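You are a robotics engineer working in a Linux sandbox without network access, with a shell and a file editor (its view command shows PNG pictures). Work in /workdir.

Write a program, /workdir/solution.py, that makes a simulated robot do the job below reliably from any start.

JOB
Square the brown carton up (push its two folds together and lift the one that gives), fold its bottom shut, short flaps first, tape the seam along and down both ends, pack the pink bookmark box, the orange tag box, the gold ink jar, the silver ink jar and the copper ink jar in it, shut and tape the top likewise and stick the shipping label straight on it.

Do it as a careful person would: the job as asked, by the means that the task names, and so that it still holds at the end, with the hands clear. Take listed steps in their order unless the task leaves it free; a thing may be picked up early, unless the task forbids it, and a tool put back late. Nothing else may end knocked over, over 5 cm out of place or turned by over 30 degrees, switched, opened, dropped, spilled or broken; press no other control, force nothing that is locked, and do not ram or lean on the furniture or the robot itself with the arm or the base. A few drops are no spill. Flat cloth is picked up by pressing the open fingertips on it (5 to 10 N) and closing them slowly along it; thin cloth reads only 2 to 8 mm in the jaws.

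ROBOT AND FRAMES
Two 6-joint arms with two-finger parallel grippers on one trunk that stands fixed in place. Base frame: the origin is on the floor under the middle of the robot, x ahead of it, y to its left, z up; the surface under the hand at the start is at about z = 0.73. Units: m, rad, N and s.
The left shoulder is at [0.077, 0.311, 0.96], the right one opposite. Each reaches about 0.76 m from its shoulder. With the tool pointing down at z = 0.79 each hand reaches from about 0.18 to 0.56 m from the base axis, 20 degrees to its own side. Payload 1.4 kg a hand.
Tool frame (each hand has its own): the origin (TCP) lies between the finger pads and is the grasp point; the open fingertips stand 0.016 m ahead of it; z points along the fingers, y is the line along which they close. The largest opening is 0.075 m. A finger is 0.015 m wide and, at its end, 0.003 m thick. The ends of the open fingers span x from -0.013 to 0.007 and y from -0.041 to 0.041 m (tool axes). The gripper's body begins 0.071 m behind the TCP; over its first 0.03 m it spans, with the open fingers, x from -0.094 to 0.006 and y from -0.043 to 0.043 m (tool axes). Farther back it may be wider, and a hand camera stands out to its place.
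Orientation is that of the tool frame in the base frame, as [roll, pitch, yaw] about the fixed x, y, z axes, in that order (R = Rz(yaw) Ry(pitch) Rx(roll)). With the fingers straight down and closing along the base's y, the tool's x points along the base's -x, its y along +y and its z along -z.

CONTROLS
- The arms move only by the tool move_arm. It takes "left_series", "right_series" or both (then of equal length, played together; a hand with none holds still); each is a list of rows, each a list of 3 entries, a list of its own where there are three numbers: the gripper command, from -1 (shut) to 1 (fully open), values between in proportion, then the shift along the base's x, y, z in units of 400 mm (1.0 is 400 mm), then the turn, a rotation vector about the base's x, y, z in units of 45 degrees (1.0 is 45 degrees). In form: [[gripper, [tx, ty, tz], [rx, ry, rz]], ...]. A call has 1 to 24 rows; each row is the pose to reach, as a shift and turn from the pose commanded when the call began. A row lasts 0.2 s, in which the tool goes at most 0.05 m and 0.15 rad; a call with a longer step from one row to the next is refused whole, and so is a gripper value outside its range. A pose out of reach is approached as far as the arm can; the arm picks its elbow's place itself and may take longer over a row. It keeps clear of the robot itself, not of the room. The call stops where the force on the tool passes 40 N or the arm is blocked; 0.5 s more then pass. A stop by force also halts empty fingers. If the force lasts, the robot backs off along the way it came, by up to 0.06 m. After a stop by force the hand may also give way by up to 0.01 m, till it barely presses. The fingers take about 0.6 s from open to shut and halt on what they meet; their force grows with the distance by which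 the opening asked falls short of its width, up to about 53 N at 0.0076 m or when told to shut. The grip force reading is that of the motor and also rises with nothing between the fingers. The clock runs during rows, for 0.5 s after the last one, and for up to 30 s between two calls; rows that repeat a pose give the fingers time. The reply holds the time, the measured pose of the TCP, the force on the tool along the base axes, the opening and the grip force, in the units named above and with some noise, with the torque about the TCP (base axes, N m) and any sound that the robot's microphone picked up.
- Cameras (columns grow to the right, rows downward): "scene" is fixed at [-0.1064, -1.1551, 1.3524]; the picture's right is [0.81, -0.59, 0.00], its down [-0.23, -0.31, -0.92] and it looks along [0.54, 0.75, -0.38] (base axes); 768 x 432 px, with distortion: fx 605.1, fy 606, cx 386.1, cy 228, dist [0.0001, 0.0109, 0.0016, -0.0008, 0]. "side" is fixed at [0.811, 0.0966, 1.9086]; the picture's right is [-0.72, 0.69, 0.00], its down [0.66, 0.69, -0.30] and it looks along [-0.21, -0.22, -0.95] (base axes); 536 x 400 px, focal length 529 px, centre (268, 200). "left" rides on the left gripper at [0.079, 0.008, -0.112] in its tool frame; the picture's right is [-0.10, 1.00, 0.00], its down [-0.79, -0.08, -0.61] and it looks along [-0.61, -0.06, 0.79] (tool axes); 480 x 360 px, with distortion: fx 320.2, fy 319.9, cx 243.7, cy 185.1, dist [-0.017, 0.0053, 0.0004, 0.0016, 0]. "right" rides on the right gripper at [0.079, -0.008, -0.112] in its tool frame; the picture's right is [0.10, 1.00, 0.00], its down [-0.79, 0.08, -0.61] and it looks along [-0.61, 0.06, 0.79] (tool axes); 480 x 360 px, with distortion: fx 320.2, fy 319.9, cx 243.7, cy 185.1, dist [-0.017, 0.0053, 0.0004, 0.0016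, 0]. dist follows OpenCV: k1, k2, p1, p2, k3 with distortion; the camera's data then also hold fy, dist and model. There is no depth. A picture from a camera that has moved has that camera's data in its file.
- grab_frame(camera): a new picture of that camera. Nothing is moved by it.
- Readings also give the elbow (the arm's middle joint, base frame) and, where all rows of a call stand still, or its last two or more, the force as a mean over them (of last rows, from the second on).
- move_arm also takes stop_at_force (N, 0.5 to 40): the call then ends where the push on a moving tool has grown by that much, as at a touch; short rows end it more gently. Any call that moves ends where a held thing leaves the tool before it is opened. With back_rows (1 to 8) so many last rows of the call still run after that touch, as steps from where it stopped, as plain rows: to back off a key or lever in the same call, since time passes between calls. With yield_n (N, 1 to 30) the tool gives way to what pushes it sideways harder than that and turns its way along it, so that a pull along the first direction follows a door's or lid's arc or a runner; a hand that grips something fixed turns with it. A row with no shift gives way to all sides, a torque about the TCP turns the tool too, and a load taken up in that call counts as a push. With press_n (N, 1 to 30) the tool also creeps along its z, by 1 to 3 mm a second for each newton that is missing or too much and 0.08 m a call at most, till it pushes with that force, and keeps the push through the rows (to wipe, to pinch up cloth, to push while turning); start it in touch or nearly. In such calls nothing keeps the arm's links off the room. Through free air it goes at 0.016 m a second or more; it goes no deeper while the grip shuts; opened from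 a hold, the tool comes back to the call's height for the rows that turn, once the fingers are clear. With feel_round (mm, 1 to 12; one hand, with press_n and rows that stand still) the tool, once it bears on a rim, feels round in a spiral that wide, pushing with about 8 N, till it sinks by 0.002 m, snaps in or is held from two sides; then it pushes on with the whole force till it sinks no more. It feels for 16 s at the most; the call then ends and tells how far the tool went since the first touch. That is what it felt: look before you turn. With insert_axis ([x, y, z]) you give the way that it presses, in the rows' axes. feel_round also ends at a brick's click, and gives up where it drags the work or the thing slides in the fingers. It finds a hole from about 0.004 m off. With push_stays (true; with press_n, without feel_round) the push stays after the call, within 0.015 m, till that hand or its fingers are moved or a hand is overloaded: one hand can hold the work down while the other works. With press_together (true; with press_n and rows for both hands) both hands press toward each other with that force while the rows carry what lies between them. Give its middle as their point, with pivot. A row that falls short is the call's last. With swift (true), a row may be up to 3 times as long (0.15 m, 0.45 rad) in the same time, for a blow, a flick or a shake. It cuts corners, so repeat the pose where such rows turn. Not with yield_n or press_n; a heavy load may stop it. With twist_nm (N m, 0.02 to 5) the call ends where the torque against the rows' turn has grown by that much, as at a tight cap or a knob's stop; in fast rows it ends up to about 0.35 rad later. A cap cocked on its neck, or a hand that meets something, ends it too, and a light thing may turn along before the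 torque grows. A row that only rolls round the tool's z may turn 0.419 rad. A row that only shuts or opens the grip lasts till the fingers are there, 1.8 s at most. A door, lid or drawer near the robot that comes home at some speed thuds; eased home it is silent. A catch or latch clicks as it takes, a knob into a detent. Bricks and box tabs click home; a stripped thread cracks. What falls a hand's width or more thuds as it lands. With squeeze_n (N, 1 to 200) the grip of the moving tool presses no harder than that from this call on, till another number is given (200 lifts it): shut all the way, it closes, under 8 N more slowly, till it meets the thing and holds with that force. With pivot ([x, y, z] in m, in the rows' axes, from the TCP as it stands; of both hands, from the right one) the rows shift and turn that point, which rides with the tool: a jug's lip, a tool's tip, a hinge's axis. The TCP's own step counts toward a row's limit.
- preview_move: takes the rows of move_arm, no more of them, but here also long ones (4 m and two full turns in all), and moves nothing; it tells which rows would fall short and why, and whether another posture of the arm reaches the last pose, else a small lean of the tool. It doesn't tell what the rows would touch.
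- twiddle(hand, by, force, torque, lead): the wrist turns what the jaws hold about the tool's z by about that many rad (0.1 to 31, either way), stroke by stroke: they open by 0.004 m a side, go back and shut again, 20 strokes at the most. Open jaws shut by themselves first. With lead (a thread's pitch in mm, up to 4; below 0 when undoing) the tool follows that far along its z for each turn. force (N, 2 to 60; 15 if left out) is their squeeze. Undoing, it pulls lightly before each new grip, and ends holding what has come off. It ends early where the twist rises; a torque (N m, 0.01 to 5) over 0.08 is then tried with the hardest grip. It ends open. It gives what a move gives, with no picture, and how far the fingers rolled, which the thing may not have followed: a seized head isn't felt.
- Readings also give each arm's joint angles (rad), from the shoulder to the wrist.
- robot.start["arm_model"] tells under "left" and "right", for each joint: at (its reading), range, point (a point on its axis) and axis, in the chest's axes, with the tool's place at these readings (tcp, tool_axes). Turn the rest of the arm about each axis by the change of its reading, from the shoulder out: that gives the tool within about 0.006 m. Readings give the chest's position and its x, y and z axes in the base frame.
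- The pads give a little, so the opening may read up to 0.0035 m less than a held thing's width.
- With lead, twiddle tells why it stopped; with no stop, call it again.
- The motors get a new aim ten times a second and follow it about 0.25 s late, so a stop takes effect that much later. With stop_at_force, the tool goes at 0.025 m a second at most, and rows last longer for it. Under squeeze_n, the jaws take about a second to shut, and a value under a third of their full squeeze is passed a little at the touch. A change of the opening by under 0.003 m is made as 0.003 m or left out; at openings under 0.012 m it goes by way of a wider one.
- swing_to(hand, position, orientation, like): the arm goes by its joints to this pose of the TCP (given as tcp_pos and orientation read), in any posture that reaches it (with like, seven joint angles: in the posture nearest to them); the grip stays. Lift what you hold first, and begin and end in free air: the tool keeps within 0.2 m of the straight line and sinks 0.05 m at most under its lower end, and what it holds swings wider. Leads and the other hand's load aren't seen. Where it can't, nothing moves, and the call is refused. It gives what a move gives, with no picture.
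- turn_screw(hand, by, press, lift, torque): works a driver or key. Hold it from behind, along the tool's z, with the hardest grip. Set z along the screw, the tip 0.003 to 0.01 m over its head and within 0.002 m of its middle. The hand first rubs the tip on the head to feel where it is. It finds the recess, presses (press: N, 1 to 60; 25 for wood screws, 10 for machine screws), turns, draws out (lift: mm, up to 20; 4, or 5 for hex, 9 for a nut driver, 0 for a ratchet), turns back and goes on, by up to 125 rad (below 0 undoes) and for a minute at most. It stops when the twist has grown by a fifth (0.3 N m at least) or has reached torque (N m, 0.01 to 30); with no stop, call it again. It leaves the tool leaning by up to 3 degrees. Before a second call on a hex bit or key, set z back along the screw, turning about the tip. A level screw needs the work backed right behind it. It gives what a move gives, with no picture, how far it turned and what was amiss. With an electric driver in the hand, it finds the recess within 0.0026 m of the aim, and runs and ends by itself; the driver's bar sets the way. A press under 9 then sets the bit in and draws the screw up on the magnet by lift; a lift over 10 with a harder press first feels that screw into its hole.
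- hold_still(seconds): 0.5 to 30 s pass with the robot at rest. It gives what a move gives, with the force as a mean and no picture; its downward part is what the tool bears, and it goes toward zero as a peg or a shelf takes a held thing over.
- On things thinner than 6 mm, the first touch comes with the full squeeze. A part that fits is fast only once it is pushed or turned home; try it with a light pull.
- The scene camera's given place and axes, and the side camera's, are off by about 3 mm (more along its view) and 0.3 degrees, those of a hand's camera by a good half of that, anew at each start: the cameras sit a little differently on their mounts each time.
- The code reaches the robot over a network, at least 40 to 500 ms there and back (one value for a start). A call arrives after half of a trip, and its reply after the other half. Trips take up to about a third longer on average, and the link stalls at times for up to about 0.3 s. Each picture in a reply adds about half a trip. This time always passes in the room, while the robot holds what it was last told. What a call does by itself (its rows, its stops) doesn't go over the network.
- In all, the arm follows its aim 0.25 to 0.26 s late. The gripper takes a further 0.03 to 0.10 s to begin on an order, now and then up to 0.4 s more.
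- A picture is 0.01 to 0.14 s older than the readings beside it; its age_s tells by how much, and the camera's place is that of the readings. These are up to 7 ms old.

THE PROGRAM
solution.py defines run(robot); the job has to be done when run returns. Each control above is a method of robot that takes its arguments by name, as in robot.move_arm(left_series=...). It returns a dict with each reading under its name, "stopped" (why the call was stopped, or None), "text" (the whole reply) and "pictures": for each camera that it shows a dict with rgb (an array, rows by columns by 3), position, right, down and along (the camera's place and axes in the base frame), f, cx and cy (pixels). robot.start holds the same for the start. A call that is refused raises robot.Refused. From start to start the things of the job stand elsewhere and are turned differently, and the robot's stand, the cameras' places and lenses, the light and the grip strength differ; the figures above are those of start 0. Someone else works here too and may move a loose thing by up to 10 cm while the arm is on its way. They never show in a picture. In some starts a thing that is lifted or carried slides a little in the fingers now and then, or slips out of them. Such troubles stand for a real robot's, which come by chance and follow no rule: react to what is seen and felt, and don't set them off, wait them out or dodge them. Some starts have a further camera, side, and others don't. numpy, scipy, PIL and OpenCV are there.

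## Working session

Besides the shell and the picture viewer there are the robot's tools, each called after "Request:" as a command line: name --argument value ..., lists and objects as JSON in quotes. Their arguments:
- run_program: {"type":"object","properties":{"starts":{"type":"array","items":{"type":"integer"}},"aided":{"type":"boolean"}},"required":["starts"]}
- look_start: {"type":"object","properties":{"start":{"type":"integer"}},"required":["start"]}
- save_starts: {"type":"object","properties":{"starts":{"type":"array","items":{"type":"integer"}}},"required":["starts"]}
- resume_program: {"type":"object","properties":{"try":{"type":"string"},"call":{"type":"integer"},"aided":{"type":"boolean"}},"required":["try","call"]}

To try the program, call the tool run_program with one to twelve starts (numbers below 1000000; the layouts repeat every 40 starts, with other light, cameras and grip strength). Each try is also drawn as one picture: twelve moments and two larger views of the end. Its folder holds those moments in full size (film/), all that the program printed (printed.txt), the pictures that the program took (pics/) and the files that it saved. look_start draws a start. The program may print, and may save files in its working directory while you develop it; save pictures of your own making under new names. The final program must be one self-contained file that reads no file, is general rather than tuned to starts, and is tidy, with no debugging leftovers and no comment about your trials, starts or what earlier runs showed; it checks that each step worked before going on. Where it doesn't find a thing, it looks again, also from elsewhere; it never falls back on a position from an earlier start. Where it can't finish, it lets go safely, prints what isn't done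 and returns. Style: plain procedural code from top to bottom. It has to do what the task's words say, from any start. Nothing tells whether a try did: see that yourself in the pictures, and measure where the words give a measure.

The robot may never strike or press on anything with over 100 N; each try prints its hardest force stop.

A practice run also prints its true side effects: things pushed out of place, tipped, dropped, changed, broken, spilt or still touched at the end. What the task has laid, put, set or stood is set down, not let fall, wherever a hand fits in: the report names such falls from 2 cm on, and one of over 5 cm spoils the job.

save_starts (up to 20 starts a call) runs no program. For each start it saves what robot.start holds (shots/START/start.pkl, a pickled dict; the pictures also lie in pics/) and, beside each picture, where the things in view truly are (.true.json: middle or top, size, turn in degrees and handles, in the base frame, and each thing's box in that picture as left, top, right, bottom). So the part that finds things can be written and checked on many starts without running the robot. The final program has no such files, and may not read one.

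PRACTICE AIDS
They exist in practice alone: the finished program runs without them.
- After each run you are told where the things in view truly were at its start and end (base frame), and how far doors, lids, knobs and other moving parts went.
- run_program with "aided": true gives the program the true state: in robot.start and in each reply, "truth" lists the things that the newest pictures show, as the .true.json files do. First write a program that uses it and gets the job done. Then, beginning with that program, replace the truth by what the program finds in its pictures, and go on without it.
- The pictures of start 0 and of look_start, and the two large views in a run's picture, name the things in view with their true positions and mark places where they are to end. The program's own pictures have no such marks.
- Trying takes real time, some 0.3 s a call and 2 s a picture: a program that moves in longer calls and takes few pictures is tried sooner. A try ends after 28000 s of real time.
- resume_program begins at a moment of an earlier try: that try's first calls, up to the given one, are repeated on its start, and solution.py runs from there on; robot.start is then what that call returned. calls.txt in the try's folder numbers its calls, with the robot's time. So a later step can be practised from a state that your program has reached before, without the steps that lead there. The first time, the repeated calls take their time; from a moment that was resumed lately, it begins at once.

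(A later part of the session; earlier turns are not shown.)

```bash
cd /workdir && cat src/square.py src/carton.py src/survey.py src/main.py src/dbg.py exp/common.py exp/full.py
```

```text
# ---------------------------------------------------------------- squaring the carton up

FACE = vec(0.007, 0, 0.016)


def stop_pose(foot, u, lean, tilt, height):
    """The left fingers as a stop at the carton's left fold."""
    return touching(foot + height * EZ, rot(cross(u, EZ), -lean) @ rot(u, -tilt) @ frame(-EZ, cross(EZ, u)), -EZ)


def lifter_pose(foot, u, opened, lean, tilt):
    """The flat of the right fingers leaning over the fold that gives."""
    a = np.radians(opened)
    fold = foot - LONG * u + WIDE * (np.sin(a) * EZ - np.cos(a) * u) - min(opened / 15, 1) * (0.002 * EZ + 0.003 * u)
    return tip_at(fold + 0.001 * EZ, rot(cross(u, EZ), -lean) @ frame(-EZ, u) @ rot(EX, tilt), FACE)


def diagonal_push(u, opened, force, down):
    a = np.radians(opened)
    slope = min(np.tan(0.6 * a), WIDE * np.sin(a) / (LONG + WIDE * np.cos(a))) if opened < 90 else 0.7
    return -force * u - down * EZ, force * (u - slope * EZ)


def reopened(c, opened):
    """The lying carton opened to another angle, the wall on the table staying where it is."""
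    s = dict(c, opened=float(opened))
    return moved(s, by=folds(c)[0] - folds(s)[0])


def square_up():
    """The left fingers stop one fold; the right ones push the other toward it, lift it and lead it well past square, so that it stays."""
    if not see_flat([picture(name) for name in S['fixed']]):
        see_carton(free='right')
    c, boxes = S['carton'], obstacles('carton')[1:]
    if c['opened'] > 76:
        return
    u, u2 = c['axes'][:, 0], heading(120)
    foot, foot2 = folds(c)[1] * vec(1, 1, 0) + TABLE * EZ + 0.001 * u, bench()[0] + vec(0, -0.04, TABLE) + LONG / 2 * u2
    first = c['opened'] if c['opened'] > 8 else 0
    S['point']['right'] = FACE
    (stop, _), cost = easiest('left', [((lean - 20) / 40 + abs(tilt - 5) / 40, [(*stop_pose(foot, u, lean, tilt, h), lean, tilt) for h in (0, 0.04)])
                                       for lean in (20, 30, 40, 50) for tilt in (5, 15, 25, 35)], boxes, 0)
    lifter, cost2 = easiest('right', [(abs(tilt) / 40, [(*lifter_pose(foot, u, a, 14, tilt), tilt) for a in (0, 75)]) for tilt in range(-40, 41, 10)], boxes, 0)
    late, cost3 = easiest('right', [(abs(t) / 80, [(*lifter_pose(foot2, u2, a, l, t), t) for a, l in ((75, 5), (100, 14), (135, 25))]) for t in range(-50, 51, 10)], boxes, 0)
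    lean, tilt, spin = stop[2], stop[3], lifter[0][2]
    log('square', lean, tilt, spin, late[0][2], 'cost %.1f %.1f %.1f' % (cost, cost2, cost3))

    def at(gap, height, rise):
        return dict(left=[stop_pose(foot + gap * u, u, lean, tilt, height)], right=[shifted(lifter_pose(foot, u, first, 14, spin), rise * EZ - gap * u)])

    def bent(t, opened, force, off=0):
        way = heading(bearing(u) + t * wrap(bearing(u2) - bearing(u)))
        left, right = diagonal_push(way, opened, force, 0)
        late_lean = np.interp(opened, [80, 100, 135], [14 - 9 * t, 14, 25])
        return dict(left=[stop_pose(foot + (foot2 - foot) * t, way, max(lean, np.interp(opened, [75, 90], [0, 62])), tilt + (5 - tilt) * t, np.interp(opened, [75, 90], [0.004, 0.02])) + (left,)],
                    right=[shifted(lifter_pose(foot + (foot2 - foot) * t, way, opened, late_lean, spin + (late[0][2] - spin) * t), off * EZ) + (right,)])

    for hand, way in at(0.02, 0.04, 0.04).items():
        S['grip'][hand] = -1
        travel(hand, way[0])
    must(first or see_flat([picture('scene')]) and np.abs(folds(S['carton']) - folds(c)).max() < 0.007, 'the flat carton was moved')
    move(**at(0.014, 0.008, 0.009), step=0.015)
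    settle(*HANDS, tries=2)
    move(**at(0.014, -0.004, 0), step=0.003)
    push(left=-3 * EZ)
    move(**at(0, -0.002, 0), step=0.003)
    push(left=-8 * u - 3 * EZ, right=6 * u)
    if not first:
        go('right', *at(0, 0, 0.023)['right'], step=0.005)
        push(left=-26 * u - 8 * EZ, right=26 * u)
    S['maybe'] = [reopened(c, a) for a in (15, 30, 45, 60)]
    for opened, force in ((15, 26), (20, 22), (25, 18), (30, 15), (40, 10), (50, 7), (60, 5), (75, 4)):
        left, right = diagonal_push(u, opened, force, 2 + force / 5)
        if opened > first:
            must(move(left=[stop_pose(foot, u, lean, tilt, -0.002) + (left,)], right=[lifter_pose(foot, u, opened, 14, spin) + (right,)], step=0.01, rest=0), 'the carton does not give')
    note_carton(reopened(c, 75))
    must(see_carton() < 0.04, 'the fold did not lift')
    for t, opened in ((0.1, 75), (0.4, 75), (0.7, 75), (1, 75), (1, 90), (1, 105), (1, 120), (1, 135)):
        move(**bent(t, opened, 4), step=0.01, rest=0)
    stay(*HANDS, rows=10)
    for opened, off in ((120, 0), (105, 0.002), (95, 0.008), (90, 0.018)):
        move(**bent(1, opened, 0, off), step=0.01, rest=0)
    move(left=[shifted(goal('left'), 0.04 * u2 + 0.03 * EZ)], right=[shifted(goal('right'), 0.01 * EZ - 0.04 * u2)])
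    S['point']['right'] = TIP
    note_carton(moved(reopened(c, 86), rot(EZ, bearing(u2) - bearing(u)), foot, foot2 - foot))
    S['maybe'] = [reopened(S['carton'], a) for a in (30, 45, 60)]
    see_carton(free='right')
    must(S['carton']['opened'] > 76, 'the carton does not stay square')


# ---------------------------------------------------------------- the carton's model

LONG, WIDE, TALL, CARD, FLAP = 0.22, 0.15, 0.101, 0.0035, 0.0763


def carton(middle, axes, opened, flaps):
    """Axes: along the long walls, across them, bottom to top. Flaps: four at the bottom, four at the top, in degrees inward."""
    return {'middle': np.asarray(middle, float), 'axes': axes, 'opened': float(opened), 'flaps': np.asarray(flaps, float)}


def folds(c):
    """The middles of the four folds; wall k runs from fold k to the next, and walls 0 and 2 are the long ones."""
    u, v, _ = c['axes'].T
    half = WIDE / 2 * (np.sin(np.radians(c['opened'])) * v - np.cos(np.radians(c['opened'])) * u)
    return c['middle'] + np.array([-LONG / 2 * u - half, LONG / 2 * u - half, LONG / 2 * u + half, -LONG / 2 * u + half])


def hinge(c, k):
    """Middle of the hinge of flap k, with the directions along it, out of the wall and out of the carton's end."""
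    a, b = folds(c)[[k % 4, (k + 1) % 4]]
    along, end = unit(b - a), c['axes'][:, 2] * (1 if k > 3 else -1)
    out = cross(along, c['axes'][:, 2])
    return (a + b) / 2 + out * CARD / 2 + end * (0.047 if k % 2 else 0.051), along, out, end


def flap_frame(c, k, angle=None):
    """The hinge of flap k, the direction from it to the flap's edge and the flap's outer normal."""
    at, _, out, end = hinge(c, k)
    a = np.radians(c['flaps'][k] if angle is None else angle)
    return at, np.cos(a) * end - np.sin(a) * out, np.cos(a) * out + np.sin(a) * end


def plates(c):
    """The four walls and the eight flaps as boxes."""
    walls, flaps = [], []
    for k in range(8):
        at, along, out, end = hinge(c, k)
        _, reach, normal = flap_frame(c, k)
        half = (WIDE if k % 2 else LONG) / 2
        flaps.append(box(at + reach * FLAP / 2, np.stack([along, reach, normal], 1), [half - 0.003, FLAP / 2, CARD / 2]))
        if k < 4:
            walls.append(box(at - end * ((at - c['middle']) @ end), np.stack([along, end, out], 1), [half, TALL / 2, CARD / 2]))
    return walls + flaps


def moved(c, turn=np.eye(3), about=None, by=0):
    about = c['middle'] if about is None else about
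    return dict(c, middle=about + turn @ (c['middle'] - about) + by, axes=turn @ c['axes'])


def corners(boxes):
    signs = np.array([[x, y, z] for x in (-1, 1) for y in (-1, 1) for z in (-1, 1)])
    return np.vstack([middle + (signs * half) @ axes.T for middle, axes, half in boxes])


def on_table(c):
    return moved(c, by=(TABLE - corners(plates(c))[:, 2].min()) * EZ)


def bench():
    """The carton's working place, on the table and clear of the tray, and the turn of its long walls that suits both arms there."""
    place = vec(np.clip(S['edge'] + 0.16, 0.43, 0.46), min(-0.2, corners(S['things']['tray'])[:, 1].min() - 0.155), 0)
    return place, bearing(place - shoulder('right')) - 56


def note_carton(c):
    S['carton'], S['things']['carton'] = c, plates(c)


# ---------------------------------------------------------------- calibration

FAULT_SPREAD = vec(0.02, 0.035, 0.035, 0.07, 0.07, 0.1, 0.018, 0.014, 0.004, 0.012, 0.012)


def vantage_points(hand, parts, count):
    """Joint angles, as different as can be, from which a hand's camera sees the flat carton."""
    at, axes = camera_mount(hand)
    sight, outline = unit(axes @ vec(0, -0.17, 1)), np.vstack(vertices(parts))
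    R = np.concatenate([tool_axes()] * 3)
    p = outline.mean(0) - np.repeat([0.3, 0.36, 0.43], len(tool_axes()))[:, None] * (R @ sight) - R @ at
    local = ((outline - p[:, None]) @ R - at) @ axes
    shown = ((np.abs(local[..., 0]) < 0.72 * local[..., 2]) & (np.abs(local[..., 1] + 0.12 * local[..., 2]) < 0.42 * local[..., 2])).mean(1)
    good = (pose_costs(hand, p, R, obstacles(), S['want'][OTHER[hand]], 0) < 1.0) & (p[:, 2] > TABLE + 0.15) & ((R @ sight)[:, 2] < -0.55) & (shown > 0.75)
    q = joints(hand, p[good], R[good])
    if len(q) < count:
        raise Trouble('the %s camera cannot be brought over the carton' % hand)
    chosen = [q[((R @ sight)[good, 2] - shown[good]).argmin()]]
    while len(chosen) < count:
        chosen.append(q[np.min([np.linalg.norm((q - c) * vec(2, 1.5, 1.5, 1.2, 1.2, 0.6), axis=1) for c in chosen], 0).argmax()])
    for i in range(1, count):
        chosen[i:] = sorted(chosen[i:], key=lambda c: np.abs(c - chosen[i - 1]).max())
    return chosen


def sight_carton(view, x, wide):
    """Corrects a view's pose by the flat carton; the pose may be off by wide degrees. Gives the share of the outline found, the pose and what is known of it."""
    p, R = view['pose']
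    grid = np.linspace(-wide, wide, 15)
    spins = np.array([from_rotvec(R @ np.radians([a, b, c])) for a in grid for b in grid for c in grid[1::2]])
    scores = cover(view, flat_parts(x, 'warm'), lambda points: p + (points - p) @ spins, 0.012)
    view = dict(view, pose=(p, spins[np.argmax(scores)] @ R))
    balance(view, flat_parts(x))
    if view['name'] not in S['cast']:
        return 0, view['pose'], None
    parts, slop = flat_parts(x), (0.02, 0.06) if view['name'] in HANDS else (0.008, 0.005)
    _, found, change, information = refine(lambda _: parts, vec(), vec(), [view], [], [slop], (0.02, 0.012, 0.007, 0.004, 0.003, 0.002), 0.005)
    return found, nudged(view['pose'], change), information


def fit_fault(hand, views):
    """The arm's faults that explain best where its camera was found to be."""
    def misses(fault):
        poses = [within(true_pose(hand, view['q'], fault), view['mount']) for view in views]
        return np.concatenate([view['weight'] @ np.r_[p - view['pose'][0], rotvec(R @ view['pose'][1].T)] for view, (p, R) in zip(views, poses)] + [fault / FAULT_SPREAD])

    S['fault'][hand] = least_squares(misses, S['fault'][hand], x_scale=FAULT_SPREAD, loss='soft_l1', f_scale=2).x


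def calibrate(hand, x):
    """Looks at the flat carton from several postures and learns how the arm's readings differ from where its hand is.
    Gives the carton's place and turn, with its two ends told apart."""
    views, S['grip'][hand], S['fault'][hand] = [], -1, np.zeros(11)
    for q in vantage_points(hand, flat_parts(x), 8):
        travel(hand, true_pose(hand, q))
        view = picture(hand)
        ways = [x] if views else [x, x + vec(0, 0, 180)]
        (found, view['pose'], information), way = max(((sight_carton(view, way, 11 if len(views) < 3 else 5), way) for way in ways), key=lambda r: r[0][0])
        log('sight', hand, round(found, 2), way)
        if found > 0.6:
            x = way
            view['weight'] = np.linalg.inv(np.linalg.cholesky(4 * np.linalg.inv(information) + np.diag(np.repeat([0.001, 0.003], 3) ** 2)))
            views.append(view)
            fit_fault(hand, views)
    log('   fault', np.round(S['fault'][hand] * np.r_[[57.3] * 6, [1000] * 3, 57.3, 57.3], 1))
    if len(views) < 5:
        raise Trouble('the %s camera does not see the flat carton well' % hand)
    return x


def find_flat(views):
    """The flat carton's place and turn, and the share of its outline that the views show."""
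    step, yaws, _ = SEARCH['flat']
    x = search(lambda x: flat_parts(x, 'warm'), views, [], vec(0.48, -0.2), (0.25, 0.35), step, yaws)[0]
    for view in views:
        balance(view, flat_parts(x))
    return max((refine(flat_parts, x + vec(0, 0, a), vec(0.02, 0.02, 5), views, [], slops(views), (0.015, 0.008, 0.004, 0.003))[:2] for a in (0, 180)), key=lambda fit: fit[1])


def see_flat(views):
    """Whether the carton lies flat about where it was; if so, its place is noted."""
    c = S['carton']
    x = vec(*c['middle'][:2], bearing(c['axes'][:, 0]))
    for start in [x] + search(lambda x: flat_parts(x, 'warm'), views, [], x, (0.15, 0.15), 0.012, x[2] + np.arange(-48, 49, 8)):
        x, found = refine(flat_parts, start, vec(0.02, 0.02, 5), views, known('carton'), slops(views), (0.015, 0.008, 0.004, 0.003))[:2]
        log('  flat', x, round(found, 2), error('flat', x))
        if found > 0.72:
            note_carton(flat_carton(x))
            return True
    return False


def table_edge(views):
    """Where the table's front edge runs: the line across the base's x, before the tray, at which the views' brightness steps most."""
    xs, ys = corners(S['things']['tray'])[:, 0].min() + np.arange(-0.09, -0.012, 0.002), np.arange(-0.65, 0.35, 0.02)
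    points, scores = np.stack(np.broadcast_arrays(xs[:, None], ys, TABLE), -1), 0
    for view in views:
        before, behind = [sample(view['look'], pixels(view, points + side * EX)[0]) for side in (-0.004, 0.004)]
        shown = in_sight(view, points.reshape(-1, 3), known()).reshape(points.shape[:2])
        step = cv2.blur((behind - before) / (behind + before + 1)[..., :1] * shown[..., None], (7, 1))
        scores += np.minimum(np.linalg.norm(step, axis=-1), 0.2).sum(1)
    log('edge', xs[scores.argmax()], xs[-1], (scores / scores.max() * 9).astype(int)[::3])
    return xs[scores.argmax()]


def fence():
    """Keeps the arms off the back of the table and off what lies left of the tray, where other people's things stand."""
    side = corners(S['things']['tray'])[:, 1].max()
    S['things']['beyond'] = [box([S['edge'] + 0.72, 0, TABLE], np.eye(3), [0.25, 1, 0.3]), box([0.7, side + 0.34, TABLE], np.eye(3), [0.5, 0.3, 0.11])]


def survey():
    """Calibrates the arms and cameras on the flat carton and finds the things of the job."""
    S['things'], S['nudge'], S['cast'] = {'beyond': [box([0.7, 0, TABLE], np.eye(3), [0.5, 1, 0.11])]}, {}, {}
    for hand in HANDS:
        park(hand)
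    fixed = [picture(name) for name in S['fixed']]
    x, found = find_flat(fixed)
    if found < SEARCH['flat'][2]:
        x, found = find_flat([look_down(vec(0.45, -0.2, 0))])
    log('flat', x, found, error('flat', x))
    if found < SEARCH['flat'][2]:
        raise Trouble('the flat carton is not to be found')
    S['things']['beyond'].append(box([x[0] + 0.55, 0, 0.9], np.eye(3), [0.25, 1, 0.2]))
    views = []
    for hand, spots in (('right', [(0.05, -0.33)]), ('left', [(-0.04, 0.34), (0.14, 0.3)])):
        x = calibrate(hand, x)
        views += [look_down(vec(x[0] + ahead, x[1] + aside, 0), hand=hand) for ahead, aside in spots]
    for view in fixed:
        _, (p, R), _ = sight_carton(view, x, 1)
        S['nudge'][view['name']] = np.r_[p - view['pose'][0], rotvec(R @ view['pose'][1].T)]
    views += [picture(name) for name in S['fixed']]
    note_carton(flat_carton(x))
    if not see_flat(views[3:]) or np.linalg.norm((S['carton']['middle'] - x)[:2]) > 0.008:
        raise Trouble('the flat carton was moved')
    for name in ('gun', 'label', 'tray') + tuple(SIZES)[:3] + ('copper', 'silver'):
        seek(name, views)
    S['edge'], S['home'] = table_edge(views), S['at']['gun']
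    fence()


# ---------------------------------------------------------------- the job

def let_go():
    """Puts back what the hands hold, frees them from the carton and parks them."""
    for hand in HANDS[::-1]:
        S['point'][hand] = TIP
        name, at = S['taken'].get(hand, (None, None))
        if name is None or width(hand) < 0.01:
            let_off(hand)
            name = None
            grip(hand, min(width(hand) + 0.015, 0.075) if width(hand) > 0.001 else 0, squeeze_n=200)
        rise = 0.03
        if 'carton' in S and np.linalg.norm((tip(hand) - S['carton']['middle'])[:2]) < 0.2:
            rise = max(corners(plates(S['carton']))[:, 2].max() + 0.03 - tip(hand)[2], 0.03)
        try:
            withdraw(hand, rise * EZ)
        except Trouble:
            push(**{hand: 0 * EZ})
        if name:
            travel(hand, shifted(at, 0.04 * EZ))
            go(hand, at, step=0.008)
            grip(hand, min(width(hand) + 0.02, 0.075))
            let_off(hand)
            go(hand, shifted(at, 0.05 * EZ))
            note(name, S['at'][name])
    for hand in HANDS:
        park(hand)


def put_gun_back():
    if 'gun' not in S['things']:
        seek('gun', [picture(name) for name in S['fixed']])
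    shift_gun(S['home'])
    for hand in HANDS:
        park(hand)


STEPS = ([('finding the things', survey, ()), ('squaring the carton up', square_up, ()), ('standing it on its top', stand, (0,)),
          ('shutting and taping the bottom', seal, (0,)), ('turning the carton over', stand, (1,))]
         + [('packing the ' + TITLES[name], pack, (name,)) for name in SIZES]
         + [('shutting and taping the top', seal, (1,)), ('taking the label', take_label, ()), ('laying the label on', lay_label, ()),
            ('rubbing the label on', rub_label, ()), ('putting the tape gun back', put_gun_back, ())])


def attempt(what, step, arguments):
    """Tries a step up to four times, letting go after each failure. Tells whether it was done."""
    for _ in range(TRIES):
        try:
            log('STEP', what, S.get('n'), S['last'].get('t'))
            step(*arguments)
            mark(what)
            return True
        except (Trouble, S['robot'].Refused) as trouble:
            print('While %s: %s.' % (what, trouble))
            log('TROUBLE', S.get('n'), trouble)
        try:
            let_go()
        except (Trouble, S['robot'].Refused) as trouble:
            print('While letting go: %s.' % trouble)
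    return False


def work(steps):
    for i, step in enumerate(steps):
        if not attempt(*step):
            print('Not done: %s.' % '; '.join(what for what, _, _ in steps[i:]))
            return
    print('The carton is packed, taped and labelled.')
import pickle
REC = open('rec.pkl', 'wb')
LOG = open('log.txt', 'w')
np.set_printoptions(precision=4, suppress=True, linewidth=200, legacy='1.25')


def log(*a):
    print(*a, file=LOG, flush=True)


def slim(r):
    return {k: v for k, v in r.items() if k != 'pictures'}


def dump(*a):
    pickle.dump(a, REC)
    REC.flush()


def mine():
    return {k: v for k, v in S.items() if k not in ('robot', 'last', 'axes', 'n', 'cache', 'seen', 'fresh')}


def trace(r, plan):
    S['n'] = S.get('n', 0) + 1
    S['fresh'] = {}
    dump('move', S['n'], slim(r), mine(), list(plan))
    for h in plan:
        g, G = goal(h)
        log('  #%d %s' % (S['n'], h[0]), (tip(h) * 1000).round(0), 'e', ((tip(h) - g - G @ S['point'][h]) * 1000).round(0), 'F', np.round(r[h + '_wrist_force']), 'w%.1f/%.0f' % (1000 * r[h + '_gripper_width'], r[h + '_finger_force']), (r['stopped'] or '')[:70])
    for line in r['text'].split('\n'):
        if not line.startswith(('t:', 'stop', 'left_', 'right_', 'chest', 'left joints', 'right joints')) and line:
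            log('     !', line)


def truth():
    t = S['last'].get('truth') or []
    t = t['things'] if isinstance(t, dict) else t
    return {x['name']: x for x in t}


def wait(t):
    S['n'] = S.get('n', 0) + 1
    S['last'] = S['robot'].hold_still(seconds=t)


def mark(name):
    wait(0.5)
    dump('move', S['n'], slim(S['last']), mine(), [])
    log('MARK', name, S['n'])


def resume(robot, run, n):
    begin(robot)
    f = open('/workdir/runs/%s/rec.pkl' % run, 'rb')
    while True:
        try:
            r = pickle.load(f)
        except EOFError:
            break
        if r[0] == 'move' and r[1] <= n:
            S.update(r[3])
    S['n'] = n
    log('resumed', run, n, robot.start.get('t'))



def grab(name):
    S['n'] = S.get('n', 0) + 1
    r = S['robot'].grab_frame(camera=name)
    S['last'] = {**S['last'], **slim(r)}
    S.setdefault('seen', {}).update(truth()); S.setdefault('fresh', {}).update(truth())
    dump('snap', S['n'], name, r['pictures'][name], slim(S['last']), r.get('truth'), {h: np.copy(S['fault'][h]) for h in HANDS}, mine())
    return r['pictures'][name]


SIDES = ('front', 'left', 'back', 'right')
NAMES = {'pink': 'pink bookmark box', 'orange': 'orange tag box', 'gold': 'gold ink jar', 'silver': 'silver ink jar', 'copper': 'copper ink jar'}

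def yawed(deg):
    return rot(EZ, deg)

def truth_carton(t):
    """the carton in its own labelling, from the truth"""
    c = S.get('own') or carton([0, 0, 0], np.eye(3), 2, np.zeros(8))
    c = carton([0, 0, 0], np.eye(3), c['opened'], c['flaps'].copy())
    for n, s, o in (('back', -1, 180), ('left', 1, 0), ('right', 1, 0)):
        if 'brown carton %s wall' % n in t: c['opened'] = o + s * t['brown carton %s wall' % n]['now']
    names = ['brown carton %s wall' % s for s in SIDES] + ['brown carton %s %s flap' % (s, e) for e in ('bottom', 'top') for s in SIDES]
    names[0] = 'brown carton'
    for k in range(8):
        if names[4 + k] in t: c['flaps'][k] = t[names[4 + k]]['now']
    P, Q = [], []
    for i, (n, b) in enumerate(zip(names, plates(c))):
        if n in t:
            P.append(b[0]); Q.append(t[n]['centre'])
            if i > 3: P.append(hinge(c, i - 4)[0]); Q.append(t[n]['pivot'])
    if len(P) < 4: return None
    P, Q = np.array(P), np.array(Q)
    R = Rotation.align_vectors(Q - Q.mean(0), P - P.mean(0))[0].as_matrix()
    c.update(axes=R, middle=Q.mean(0) - R @ P.mean(0))
    S['own'] = c
    return c

def true_x(name, t=None):
    t = S.get('seen', {}) if t is None else t
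    if name == 'flat':
        c = truth_carton(t)
        return None if c is None else vec(*c['middle'][:2], bearing(c['axes'][:, 0]))
    full = {'gun': 'red tape gun', 'label': 'shipping label', **NAMES}.get(name)
    if full in t:
        x = t[full]; p = vec(*x['centre'])
        if name == 'gun': p = p + yawed(x['yaw']) @ vec(.039, .005, 0)
        return vec(p[0], p[1], x['yaw'] + (90 if name == 'label' else 0))

def error(name, x):
    t = true_x(name)
    return '' if t is None else 'ERR %.0f %.0f %.0f' % (*(1000 * (x - t)[:2]), 0 if name in JARS else wrap(x[2] - t[2], 360 if name in ('gun', 'flat') else 180))

def judge(c, found, i, views):
    t = truth_carton(S.get('fresh', {}))
    text = ''
    if t is not None:
        flip = np.diag(c['axes'].T @ t['axes']).round()
        text = 'ERR %s rot %s open %.0f flaps %s' % ((1000 * (c['middle'] - t['middle'])).round(0), np.degrees(rotvec(c['axes'] @ t['axes'].T)).round(0), c['opened'] - t['opened'], t['flaps'].round(0))
    log('  see #%d' % S.get('n', 0), i, [v['name'][:2] for v in views], 'found %.2f' % found, (1000 * c['middle']).round(0), 'yaw %.0f open %.0f' % (bearing(c['axes'][:, 0]), c['opened']), c['flaps'].round(0), text)
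    return c


TRIES = 2


def run(robot):
    begin(robot)
    work(STEPS)
```

```bash
cd /workdir && cat src/turn.py src/flaps.py
```

```text
# ---------------------------------------------------------------- turning the carton over

def lay_down():
    """Clasps the standing carton between the two hands' fingertips and lifts it, so that it swings onto its far wall."""
    c, (place, yaw) = S['carton'], bench()
    place, yaw, along = place - 0.03 * EY, yaw - 12, seam(c, 0)[1]
    spot = c['axes'].T @ (0.042 * cross(along, EZ) - 0.022 * EZ)
    turn = wrap(yaw - bearing(along), 180)
    start, end = c['middle'] + c['axes'] @ spot, place + rot(EZ, turn) @ rot(along, -90) @ c['axes'] @ spot
    states = []
    for tipped, share, lift in ((0, 0, 0), (25, 0, 0), (50, 0, 0.006), (105, 0.5, 0.03), (105, 1, 0.03), (90, 1, 0)):
        s = on_table(moved(c, rot(EZ, turn * share) @ rot(along, -tipped)))
        states.append((moved(s, by=(start + (end - start) * share - s['middle'] - s['axes'] @ spot) * vec(1, 1, 0) + lift * EZ), rot(EZ, turn * share) @ along))
    ways, sides = {}, {'left': 1, 'right': -1}
    for hand, side in sides.items():
        S['grip'][hand] = -1
        stages = [touches(s['middle'] + s['axes'] @ spot - side * (LONG / 2 + CARD) * line, side * line, boxes=obstacles('carton'), soft=plates(s), force=6 * line)
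                  for s, line in states]
        for i in (0, -1):
            stages[i]['off'] = -0.03 * side * states[i][1]
        ways[hand], cost = plan(hand, stages)
        log('clasp', hand, 'cost %.1f' % cost)
        must(ways[hand], 'the %s hand cannot clasp the carton' % hand)

    def at(i, gap=0.0, force=0):
        return {h: [shifted(ways[h][i], -gap * side * states[i][1]) + (force * side * states[i][1],)] for h, side in sides.items()}

    for hand, way in at(0, 0.025).items():
        travel(hand, way[0][:2])
    settle(*HANDS, tries=1)
    must(see_carton() < 0.012, 'the carton was moved')
    S['maybe'] = [states[i][0] for i in (0, 3, 5)]
    move(**at(0, 0.002), step=0.01, rest=0)
    for i in range(len(states)):
        move(**at(i, 0, 9), step=0.01, turn=0.08, rest=8 if i == 2 else 1)
    move(**at(-1))
    move(**at(-1, 0.03), step=0.015)
    note_carton(states[-1][0])
    park('left')


def swinging(c, axis, angle, place, yaw):
    """States of a carton that is lifted, tipped about a level axis, turned by yaw and set down at a place."""
    def state(share, lift):
        s = on_table(moved(c, rot(EZ, yaw * share ** 1.5) @ rot(axis, angle * min(1, 1.15 * share))))
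        return moved(s, by=(place - c['middle']) * vec(1, 1, 0) * share + lift * EZ)

    count = int(max(abs(angle), abs(yaw)) / 20) + 2
    return [c] + [state(i / count, 0.018) for i in range(count + 1)] + [state(1, 0)]


def flap_holds(hand, states, flaps):
    """The easiest way to take the carton through its states by one of these flaps: cost and tool poses, the first and last off the flap."""
    best, c, boxes = (np.inf, None), states[0], obstacles('carton')
    for k in flaps:
        at, reach, normal = flap_frame(c, k)
        spots = [at + reach * (FLAP - 0.018) + hinge(c, k)[1] * side for side in (-0.025, 0, 0.025)]
        p, R = [np.concatenate(part) for part in zip(*[pinches(spot, normal, 0)['poses'] for spot in spots])]
        off = p + 0.05 * reach - 0.02 * R[..., 2]
        cost = sum(pose_costs(hand, at, R, boxes + plates(c), None, 0.035) for at in (p, off)) + 100 * (R[..., 2] @ reach > -0.3)
        p, off, R, cost = p[cost < 20], off[cost < 20], R[cost < 20], cost[cost < 20]
        way = [(s['middle'] + (at - c['middle']) @ c['axes'] @ s['axes'].T, s['axes'] @ c['axes'].T @ R)
               for s, at in [(c, off)] + [(s, p) for s in states] + [(states[-1], off)]]
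        if len(cost):
            cost = cost + np.max([pose_costs(hand, p, R, boxes) for p, R in way], 0)
            i = cost.argmin()
            best = min(best, (cost[i], [(p[i], R[i]) for p, R in way]), key=lambda b: b[0])
    return best


def take_round(choices, flaps):
    """Takes the carton by a flap through the easiest of several (extra cost, list of states)."""
    (cost, way), extra, states = min(((flap_holds('right', states, flaps), extra, states) for extra, states in choices), key=lambda b: b[0][0] + b[1])
    log('round', 'cost %.1f' % cost, [i for i, s in enumerate(choices) if s[1] is states])
    must(cost < 60, 'no flap of the carton is within reach')
    open_to('right', 0.035)
    travel('right', way[0])
    settle('right', tries=1)
    go('right', way[1], step=0.02)
    must(grip('right', 0, rows=4, squeeze_n=15) > 0.001, 'the fingers missed the flap')
    S['maybe'] = states[::3]
    must(go('right', *way[2:-2], step=0.02, turn=0.1) and width('right') > 0.001, 'the carton slipped from the fingers')
    go('right', shifted(way[-2], -0.003 * EZ), step=0.006)
    grip('right', 0.035, squeeze_n=200)
    go('right', way[-1], step=0.02)
    note_carton(states[-1])


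def stand(end):
    """Brings the carton to stand at its working place with this end up."""
    (place, yaw), flaps = bench(), range(4 * end, 4 * end + 4)
    for _ in range(6):
        see_carton(free='right')
        c = S['carton']
        out, turn = hinge(c, 4 * end)[3], wrap(yaw - bearing(c['axes'][:, 0]), 180)
        if out[2] < -0.5:
            lay_down()
        elif out[2] < 0.5:
            choices = [(0, swinging(c, cross(out, EZ), 90, place, spin)) for spin in range(-150, -80, 10)]
            take_round(choices + [(12, swinging(c, EX, 0, place - 0.03 * EY, wrap(yaw - 100 - bearing(out))))], flaps)
        elif abs(turn) > 7 or np.linalg.norm((c['middle'] - place)[:2]) > 0.018:
            take_round([(0, swinging(c, EX, 0, place, turn))], flaps)
        else:
            return
    raise Trouble('the carton does not come to stand where it should')


# ---------------------------------------------------------------- folding the flaps

def bent(c, flaps, angle):
    angles = c['flaps'].copy()
    angles[list(flaps)] = angle
    return dict(c, flaps=angles)


def squared(c, k):
    """The carton once it is square, the wall of flap k having kept its middle."""
    s = dict(c, opened=90.0)
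    return moved(s, by=hinge(c, k)[0] - hinge(s, k)[0])


def tuck_way(hand, c, k, steps, sweep):
    """The easiest way to take flap k between the fingers and fold it through steps of flap angle, hand angle and opening.
    Gives the poses, the first two of which lead to the flap, and the point of the outer finger that bears on it."""
    s, other = squared(c, k), S['want'][OTHER[hand]]
    at, reach, normal = flap_frame(s, k, 0)
    axis, along = cross(normal, reach), hinge(s, k)[1]
    spots = [0.054 * reach + along * side for side in np.linspace(-1, 1, 9) * (0.052 if k % 2 else 0.08)]
    p0, R0 = [np.concatenate(part) for part in zip(*[pinches(spot, normal, 0)['poses'] for spot in spots])]
    keep = R0[..., 2] @ reach < -0.3
    p0, R0 = p0[keep], R0[keep]
    corner = np.where(R0[..., 0] @ reach < 0, 0.007, -0.004)[:, None] * EX + 0.016 * EZ
    lead = (R0 @ corner[..., None])[..., 0]
    now = rot(EZ, bearing(hinge(c, k)[1]) - bearing(along)) @ rot(axis, c['flaps'][k])
    way = [(at + (p0 - lead + back * (0.04 * reach - 0.015 * R0[..., 2])) @ now.T, now @ R0) for back in (1, 0)]
    costs = [pose_costs(hand, p, R, obstacles('carton') + plates(c), other, 0.04) for p, R in way]
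    for flap, angle, opening in steps:
        p = at + (p0 + CARD / 2 * normal) @ rot(axis, flap).T - (lead + opening / 2 * normal) @ rot(axis, angle).T
        way.append((p, rot(axis, angle) @ R0))
        rest = [b for i, b in enumerate(plates(s)) if i != 4 + k]
        costs.append(pose_costs(hand, *way[-1], obstacles('carton'), other, opening, soft=rest))
    costs.append(pose_costs(hand, *way[-1], obstacles('carton') + sweep, None, opening))
    i = (np.max(costs, 0) + 0.1 * np.sum(costs, 0)).argmin()
    log('tuck', k, 'cost %.1f' % np.array(costs)[:, i].max(), np.array(costs)[:, i].round(0))
    return [(p[i], R[i]) for p, R in way], corner[i], np.sign(R0[i][:, 1] @ normal) * EY


def tuck(hand, k, last, sweep=()):
    """Bends a flap in between the fingers, then opens them and pushes it on to its last angle with the outer one."""
    c, most = S['carton'], 68 if k in (0, 2) else 57
    held = [(a, a, CARD) for a in np.linspace(c['flaps'][k], most, 5)]
    pushed = [(a, a - back, opening) for a, back, opening in zip(np.linspace(most, 84 if k % 2 else 77, 5)[1:], (8, 22, 38, 55), (0.012, 0.019, 0.027, 0.035))]
    pushed += [((85 + last) / 2, 20, 0.035), (last, 15, 0.035)] if k % 2 else [(last, 12, 0.035)]
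    (near, start, *way), corner, outer = tuck_way(hand, c, k, held + pushed, list(sweep))
    open_to(hand, 0.04)
    travel(hand, near)
    settle(hand, tries=1)
    go(hand, start, step=0.02)
    must(grip(hand, 0, rows=4, squeeze_n=40) > 0.001, 'the fingers missed the flap')
    must(go(hand, way[0] + (-2 * EZ,), *way[1:5], turn=0.08) and lag(hand) < 0.024 and width(hand) < 0.008, 'the flap does not fold')
    for (angle, _, opening), pose in zip(pushed, way[5:]):
        open_to(hand, opening)
        S['point'][hand] = corner + opening / 2 * outer
        go(hand, pose + (-(4 if k % 2 else 6) / np.sin(np.radians(angle)) * EZ,), step=0.01, turn=0.08, rest=0)
        settle(hand, tol=0.004, tries=2)
    note_carton(bent(squared(c, k), [k], last))
    return way[-2]


def leave_flap(hand, k, above):
    S['trim'][hand] *= 0
    out = hinge(S['carton'], k)[2]
    go(hand, shifted(above, 0.004 * EZ) + (0 * EZ,), shifted(above, 0.03 * EZ + 0.005 * out), step=0.008)
    S['point'][hand] = TIP
    withdraw(hand, (hinge(S['carton'], k)[0][2] + 0.1 - tip(hand)[2]) * EZ + 0.01 * out)
    note_carton(bent(S['carton'], [k], 0.55 * S['carton']['flaps'][k] - 5))


def crease(k):
    """Pushes a short flap into the carton and pinches it against its wall, so that it stays down."""
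    c = S['carton']
    at, along, out, end = hinge(c, k)
    p, R = [np.concatenate(part) for part in zip(*[pinches(at + along * side, out, 0)['poses'] for side in np.arange(-0.045, 0.046, 0.015)])]
    p, R = p[R[..., 2] @ end < -0.7] - 0.016 * R[R[..., 2] @ end < -0.7][..., 2], R[R[..., 2] @ end < -0.7]
    steps = [(0.07, 0.008, 0.075), (0.025, 0.008, 0.075), (0, 0.016, 0.075), (-0.032, 0.02, 0.075), (-0.032, 0.012, 0.045), (-0.032, 0.004, 0.02), (-0.032, 0.003, 0.006)]
    boxes = obstacles('carton') + [b for i, b in enumerate(plates(c)) if i not in (4 + k, k % 4)]
    costs = [pose_costs('right', p + height * end - inward * out, R, boxes, None, opening) for height, inward, opening in steps]
    i = (np.max(costs, 0) + 0.1 * np.sum(costs, 0)).argmin()
    log('crease', k, 'cost %.1f' % np.array(costs)[:, i].max(), np.array(costs)[:, i].round(0))
    way = [(p[i] + height * end - inward * out, R[i]) for height, inward, _ in steps]
    open_to('right', 0.075)
    travel('right', way[0])
    settle('right', tries=1)
    S['point']['right'] = vec(0.001, -0.038 * np.sign(R[i][:, 1] @ out), 0.016)
    go('right', way[1], way[2] + (-3 * EZ,), way[3] + (-4 * EZ,), step=0.01)
    for j in (4, 5, 6):
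        open_to('right', steps[j][2])
        go('right', way[j] + (-2 * EZ,), step=0.005, rest=2)
    for j in (5, 4, 3):
        open_to('right', steps[j][2])
        go('right', way[j], step=0.005)
    go('right', way[2] + (0 * EZ,), way[1], step=0.006)
    go('right', way[0])
    S['point']['right'] = TIP
    note_carton(bent(c, [k], 88))


def seam(c, end):
    """The middle of the shut end's outer face and the direction along it, away from the left arm."""
    u = c['axes'][:, 0]
    return (hinge(c, 4 * end)[0] + hinge(c, 4 * end + 2)[0]) / 2 + CARD / 2 * EZ, u * np.sign(u @ (c['middle'] - shoulder('left')))


def press_pose(end, height, back=0.075):
    """The left hand over the near end of the seam, a finger on either side of it."""
    middle, along = seam(S['carton'], end)
    return tip_at(middle - back * along + height * EZ, frame(along - EZ, -EZ), FACE)


def press_flaps(end):
    """The left hand's open fingers, one on each long flap, press both shut and stay there."""
    open_to('left', 0.075)
    travel('left', press_pose(end, 0.075))
    settle('left', tries=2)
    S['point']['left'] = FACE
    for height, opening, force in ((0.045, 0.075, 1), (0.03, 0.07, 4), (0.015, 0.055, 6), (0.005, 0.04, 8), (0, 0.03, 11)):
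        open_to('left', opening)
        go('left', press_pose(end, height) + (-force * EZ,), step=0.01)
    log('pressed', (1000 * (tip('left') - goal('left')[0] - goal('left')[1] @ FACE)).round(0))
    must(lag('left') < 0.028, 'the long flaps do not go down')
    note_carton(bent(S['carton'], range(4 * end, 4 * end + 4), 90))


def bear(hand, spots, force, others, sweep=()):
    """Presses down on the easiest of some spots of the carton, clear of the other arm at these joint angles."""
    p, R = [np.concatenate(part) for part in zip(*[touching(spot, tool_axes(), -EZ) for spot in spots])]
    boxes = obstacles('carton') + list(sweep)
    cost = np.max([pose_costs(hand, p, R, boxes, q, 0, plates(S['carton'])) for q in others], 0) + 3 * (1 + R[:, 2, 2]) ** 2
    cost += pose_costs(hand, p + 0.04 * EZ, R, boxes)
    hold = p[cost.argmin()], R[cost.argmin()]
    log('bear', hand, 'cost %.1f' % cost.min())
    S['point'][hand], S['grip'][hand] = TIP, -1
    travel(hand, shifted(hold, 0.035 * EZ))
    settle(hand, tries=1)
    go(hand, shifted(hold, 0.004 * EZ), step=0.01, rest=0)
    go(hand, hold + (-force * EZ,))


def lift_off(hand, by=0.03 * EZ):
    go(hand, shifted(goal(hand), by) + (0 * EZ,), step=0.01)
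    S['point'][hand] = TIP


def sweep_of(k):
    return [plates(bent(S['carton'], [k], a))[4 + k] for a in (0, 20, 35, 50, 65, 80)]


def fold_flaps(end):
    """The near short flap is creased so that it stays down; the right hand holds the far one, then the first long one, while the left folds on."""
    c = S['carton']
    along = seam(c, end)[1]
    across = cross(EZ, along)
    near, far = sorted((4 * end + 1, 4 * end + 3), key=lambda k: hinge(c, k)[0] @ along)
    second, first = sorted((4 * end, 4 * end + 2), key=lambda k: hinge(c, k)[0] @ across)
    if c['flaps'][[first, second]].max() < 25:
        if c['flaps'][near] < 45:
            leave_flap('right', near, tuck('right', near, 120))
            see_carton()
        crease(near)
        see_carton()
        mark('creased')
        above = tuck('right', far, 98, sweep_of(first))
        see_carton()
    if c['flaps'][[first, second]].min() < 38:
        above_first = tuck('left', first, 86)
        if S['push']['right'].any():
            leave_flap('right', far, above)
        note_carton(bent(S['carton'], [near, far], 90))
        see_carton()
        middle = seam(S['carton'], end)[0]
        bear('right', [middle + s * along + 0.028 * across for s in (0.03, 0.055, 0.08)], 9, [S['want']['left'], joints('left', *press_pose(end, 0.075))], sweep_of(second))
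        leave_flap('left', first, above_first)
        note_carton(bent(S['carton'], [first], 90))
        see_carton()
        mark('first')
        leave_flap('left', second, tuck('left', second, 86))
        see_carton()
    press_flaps(end)
    if S['push']['right'].any():
        lift_off('right')
    see_carton()
```

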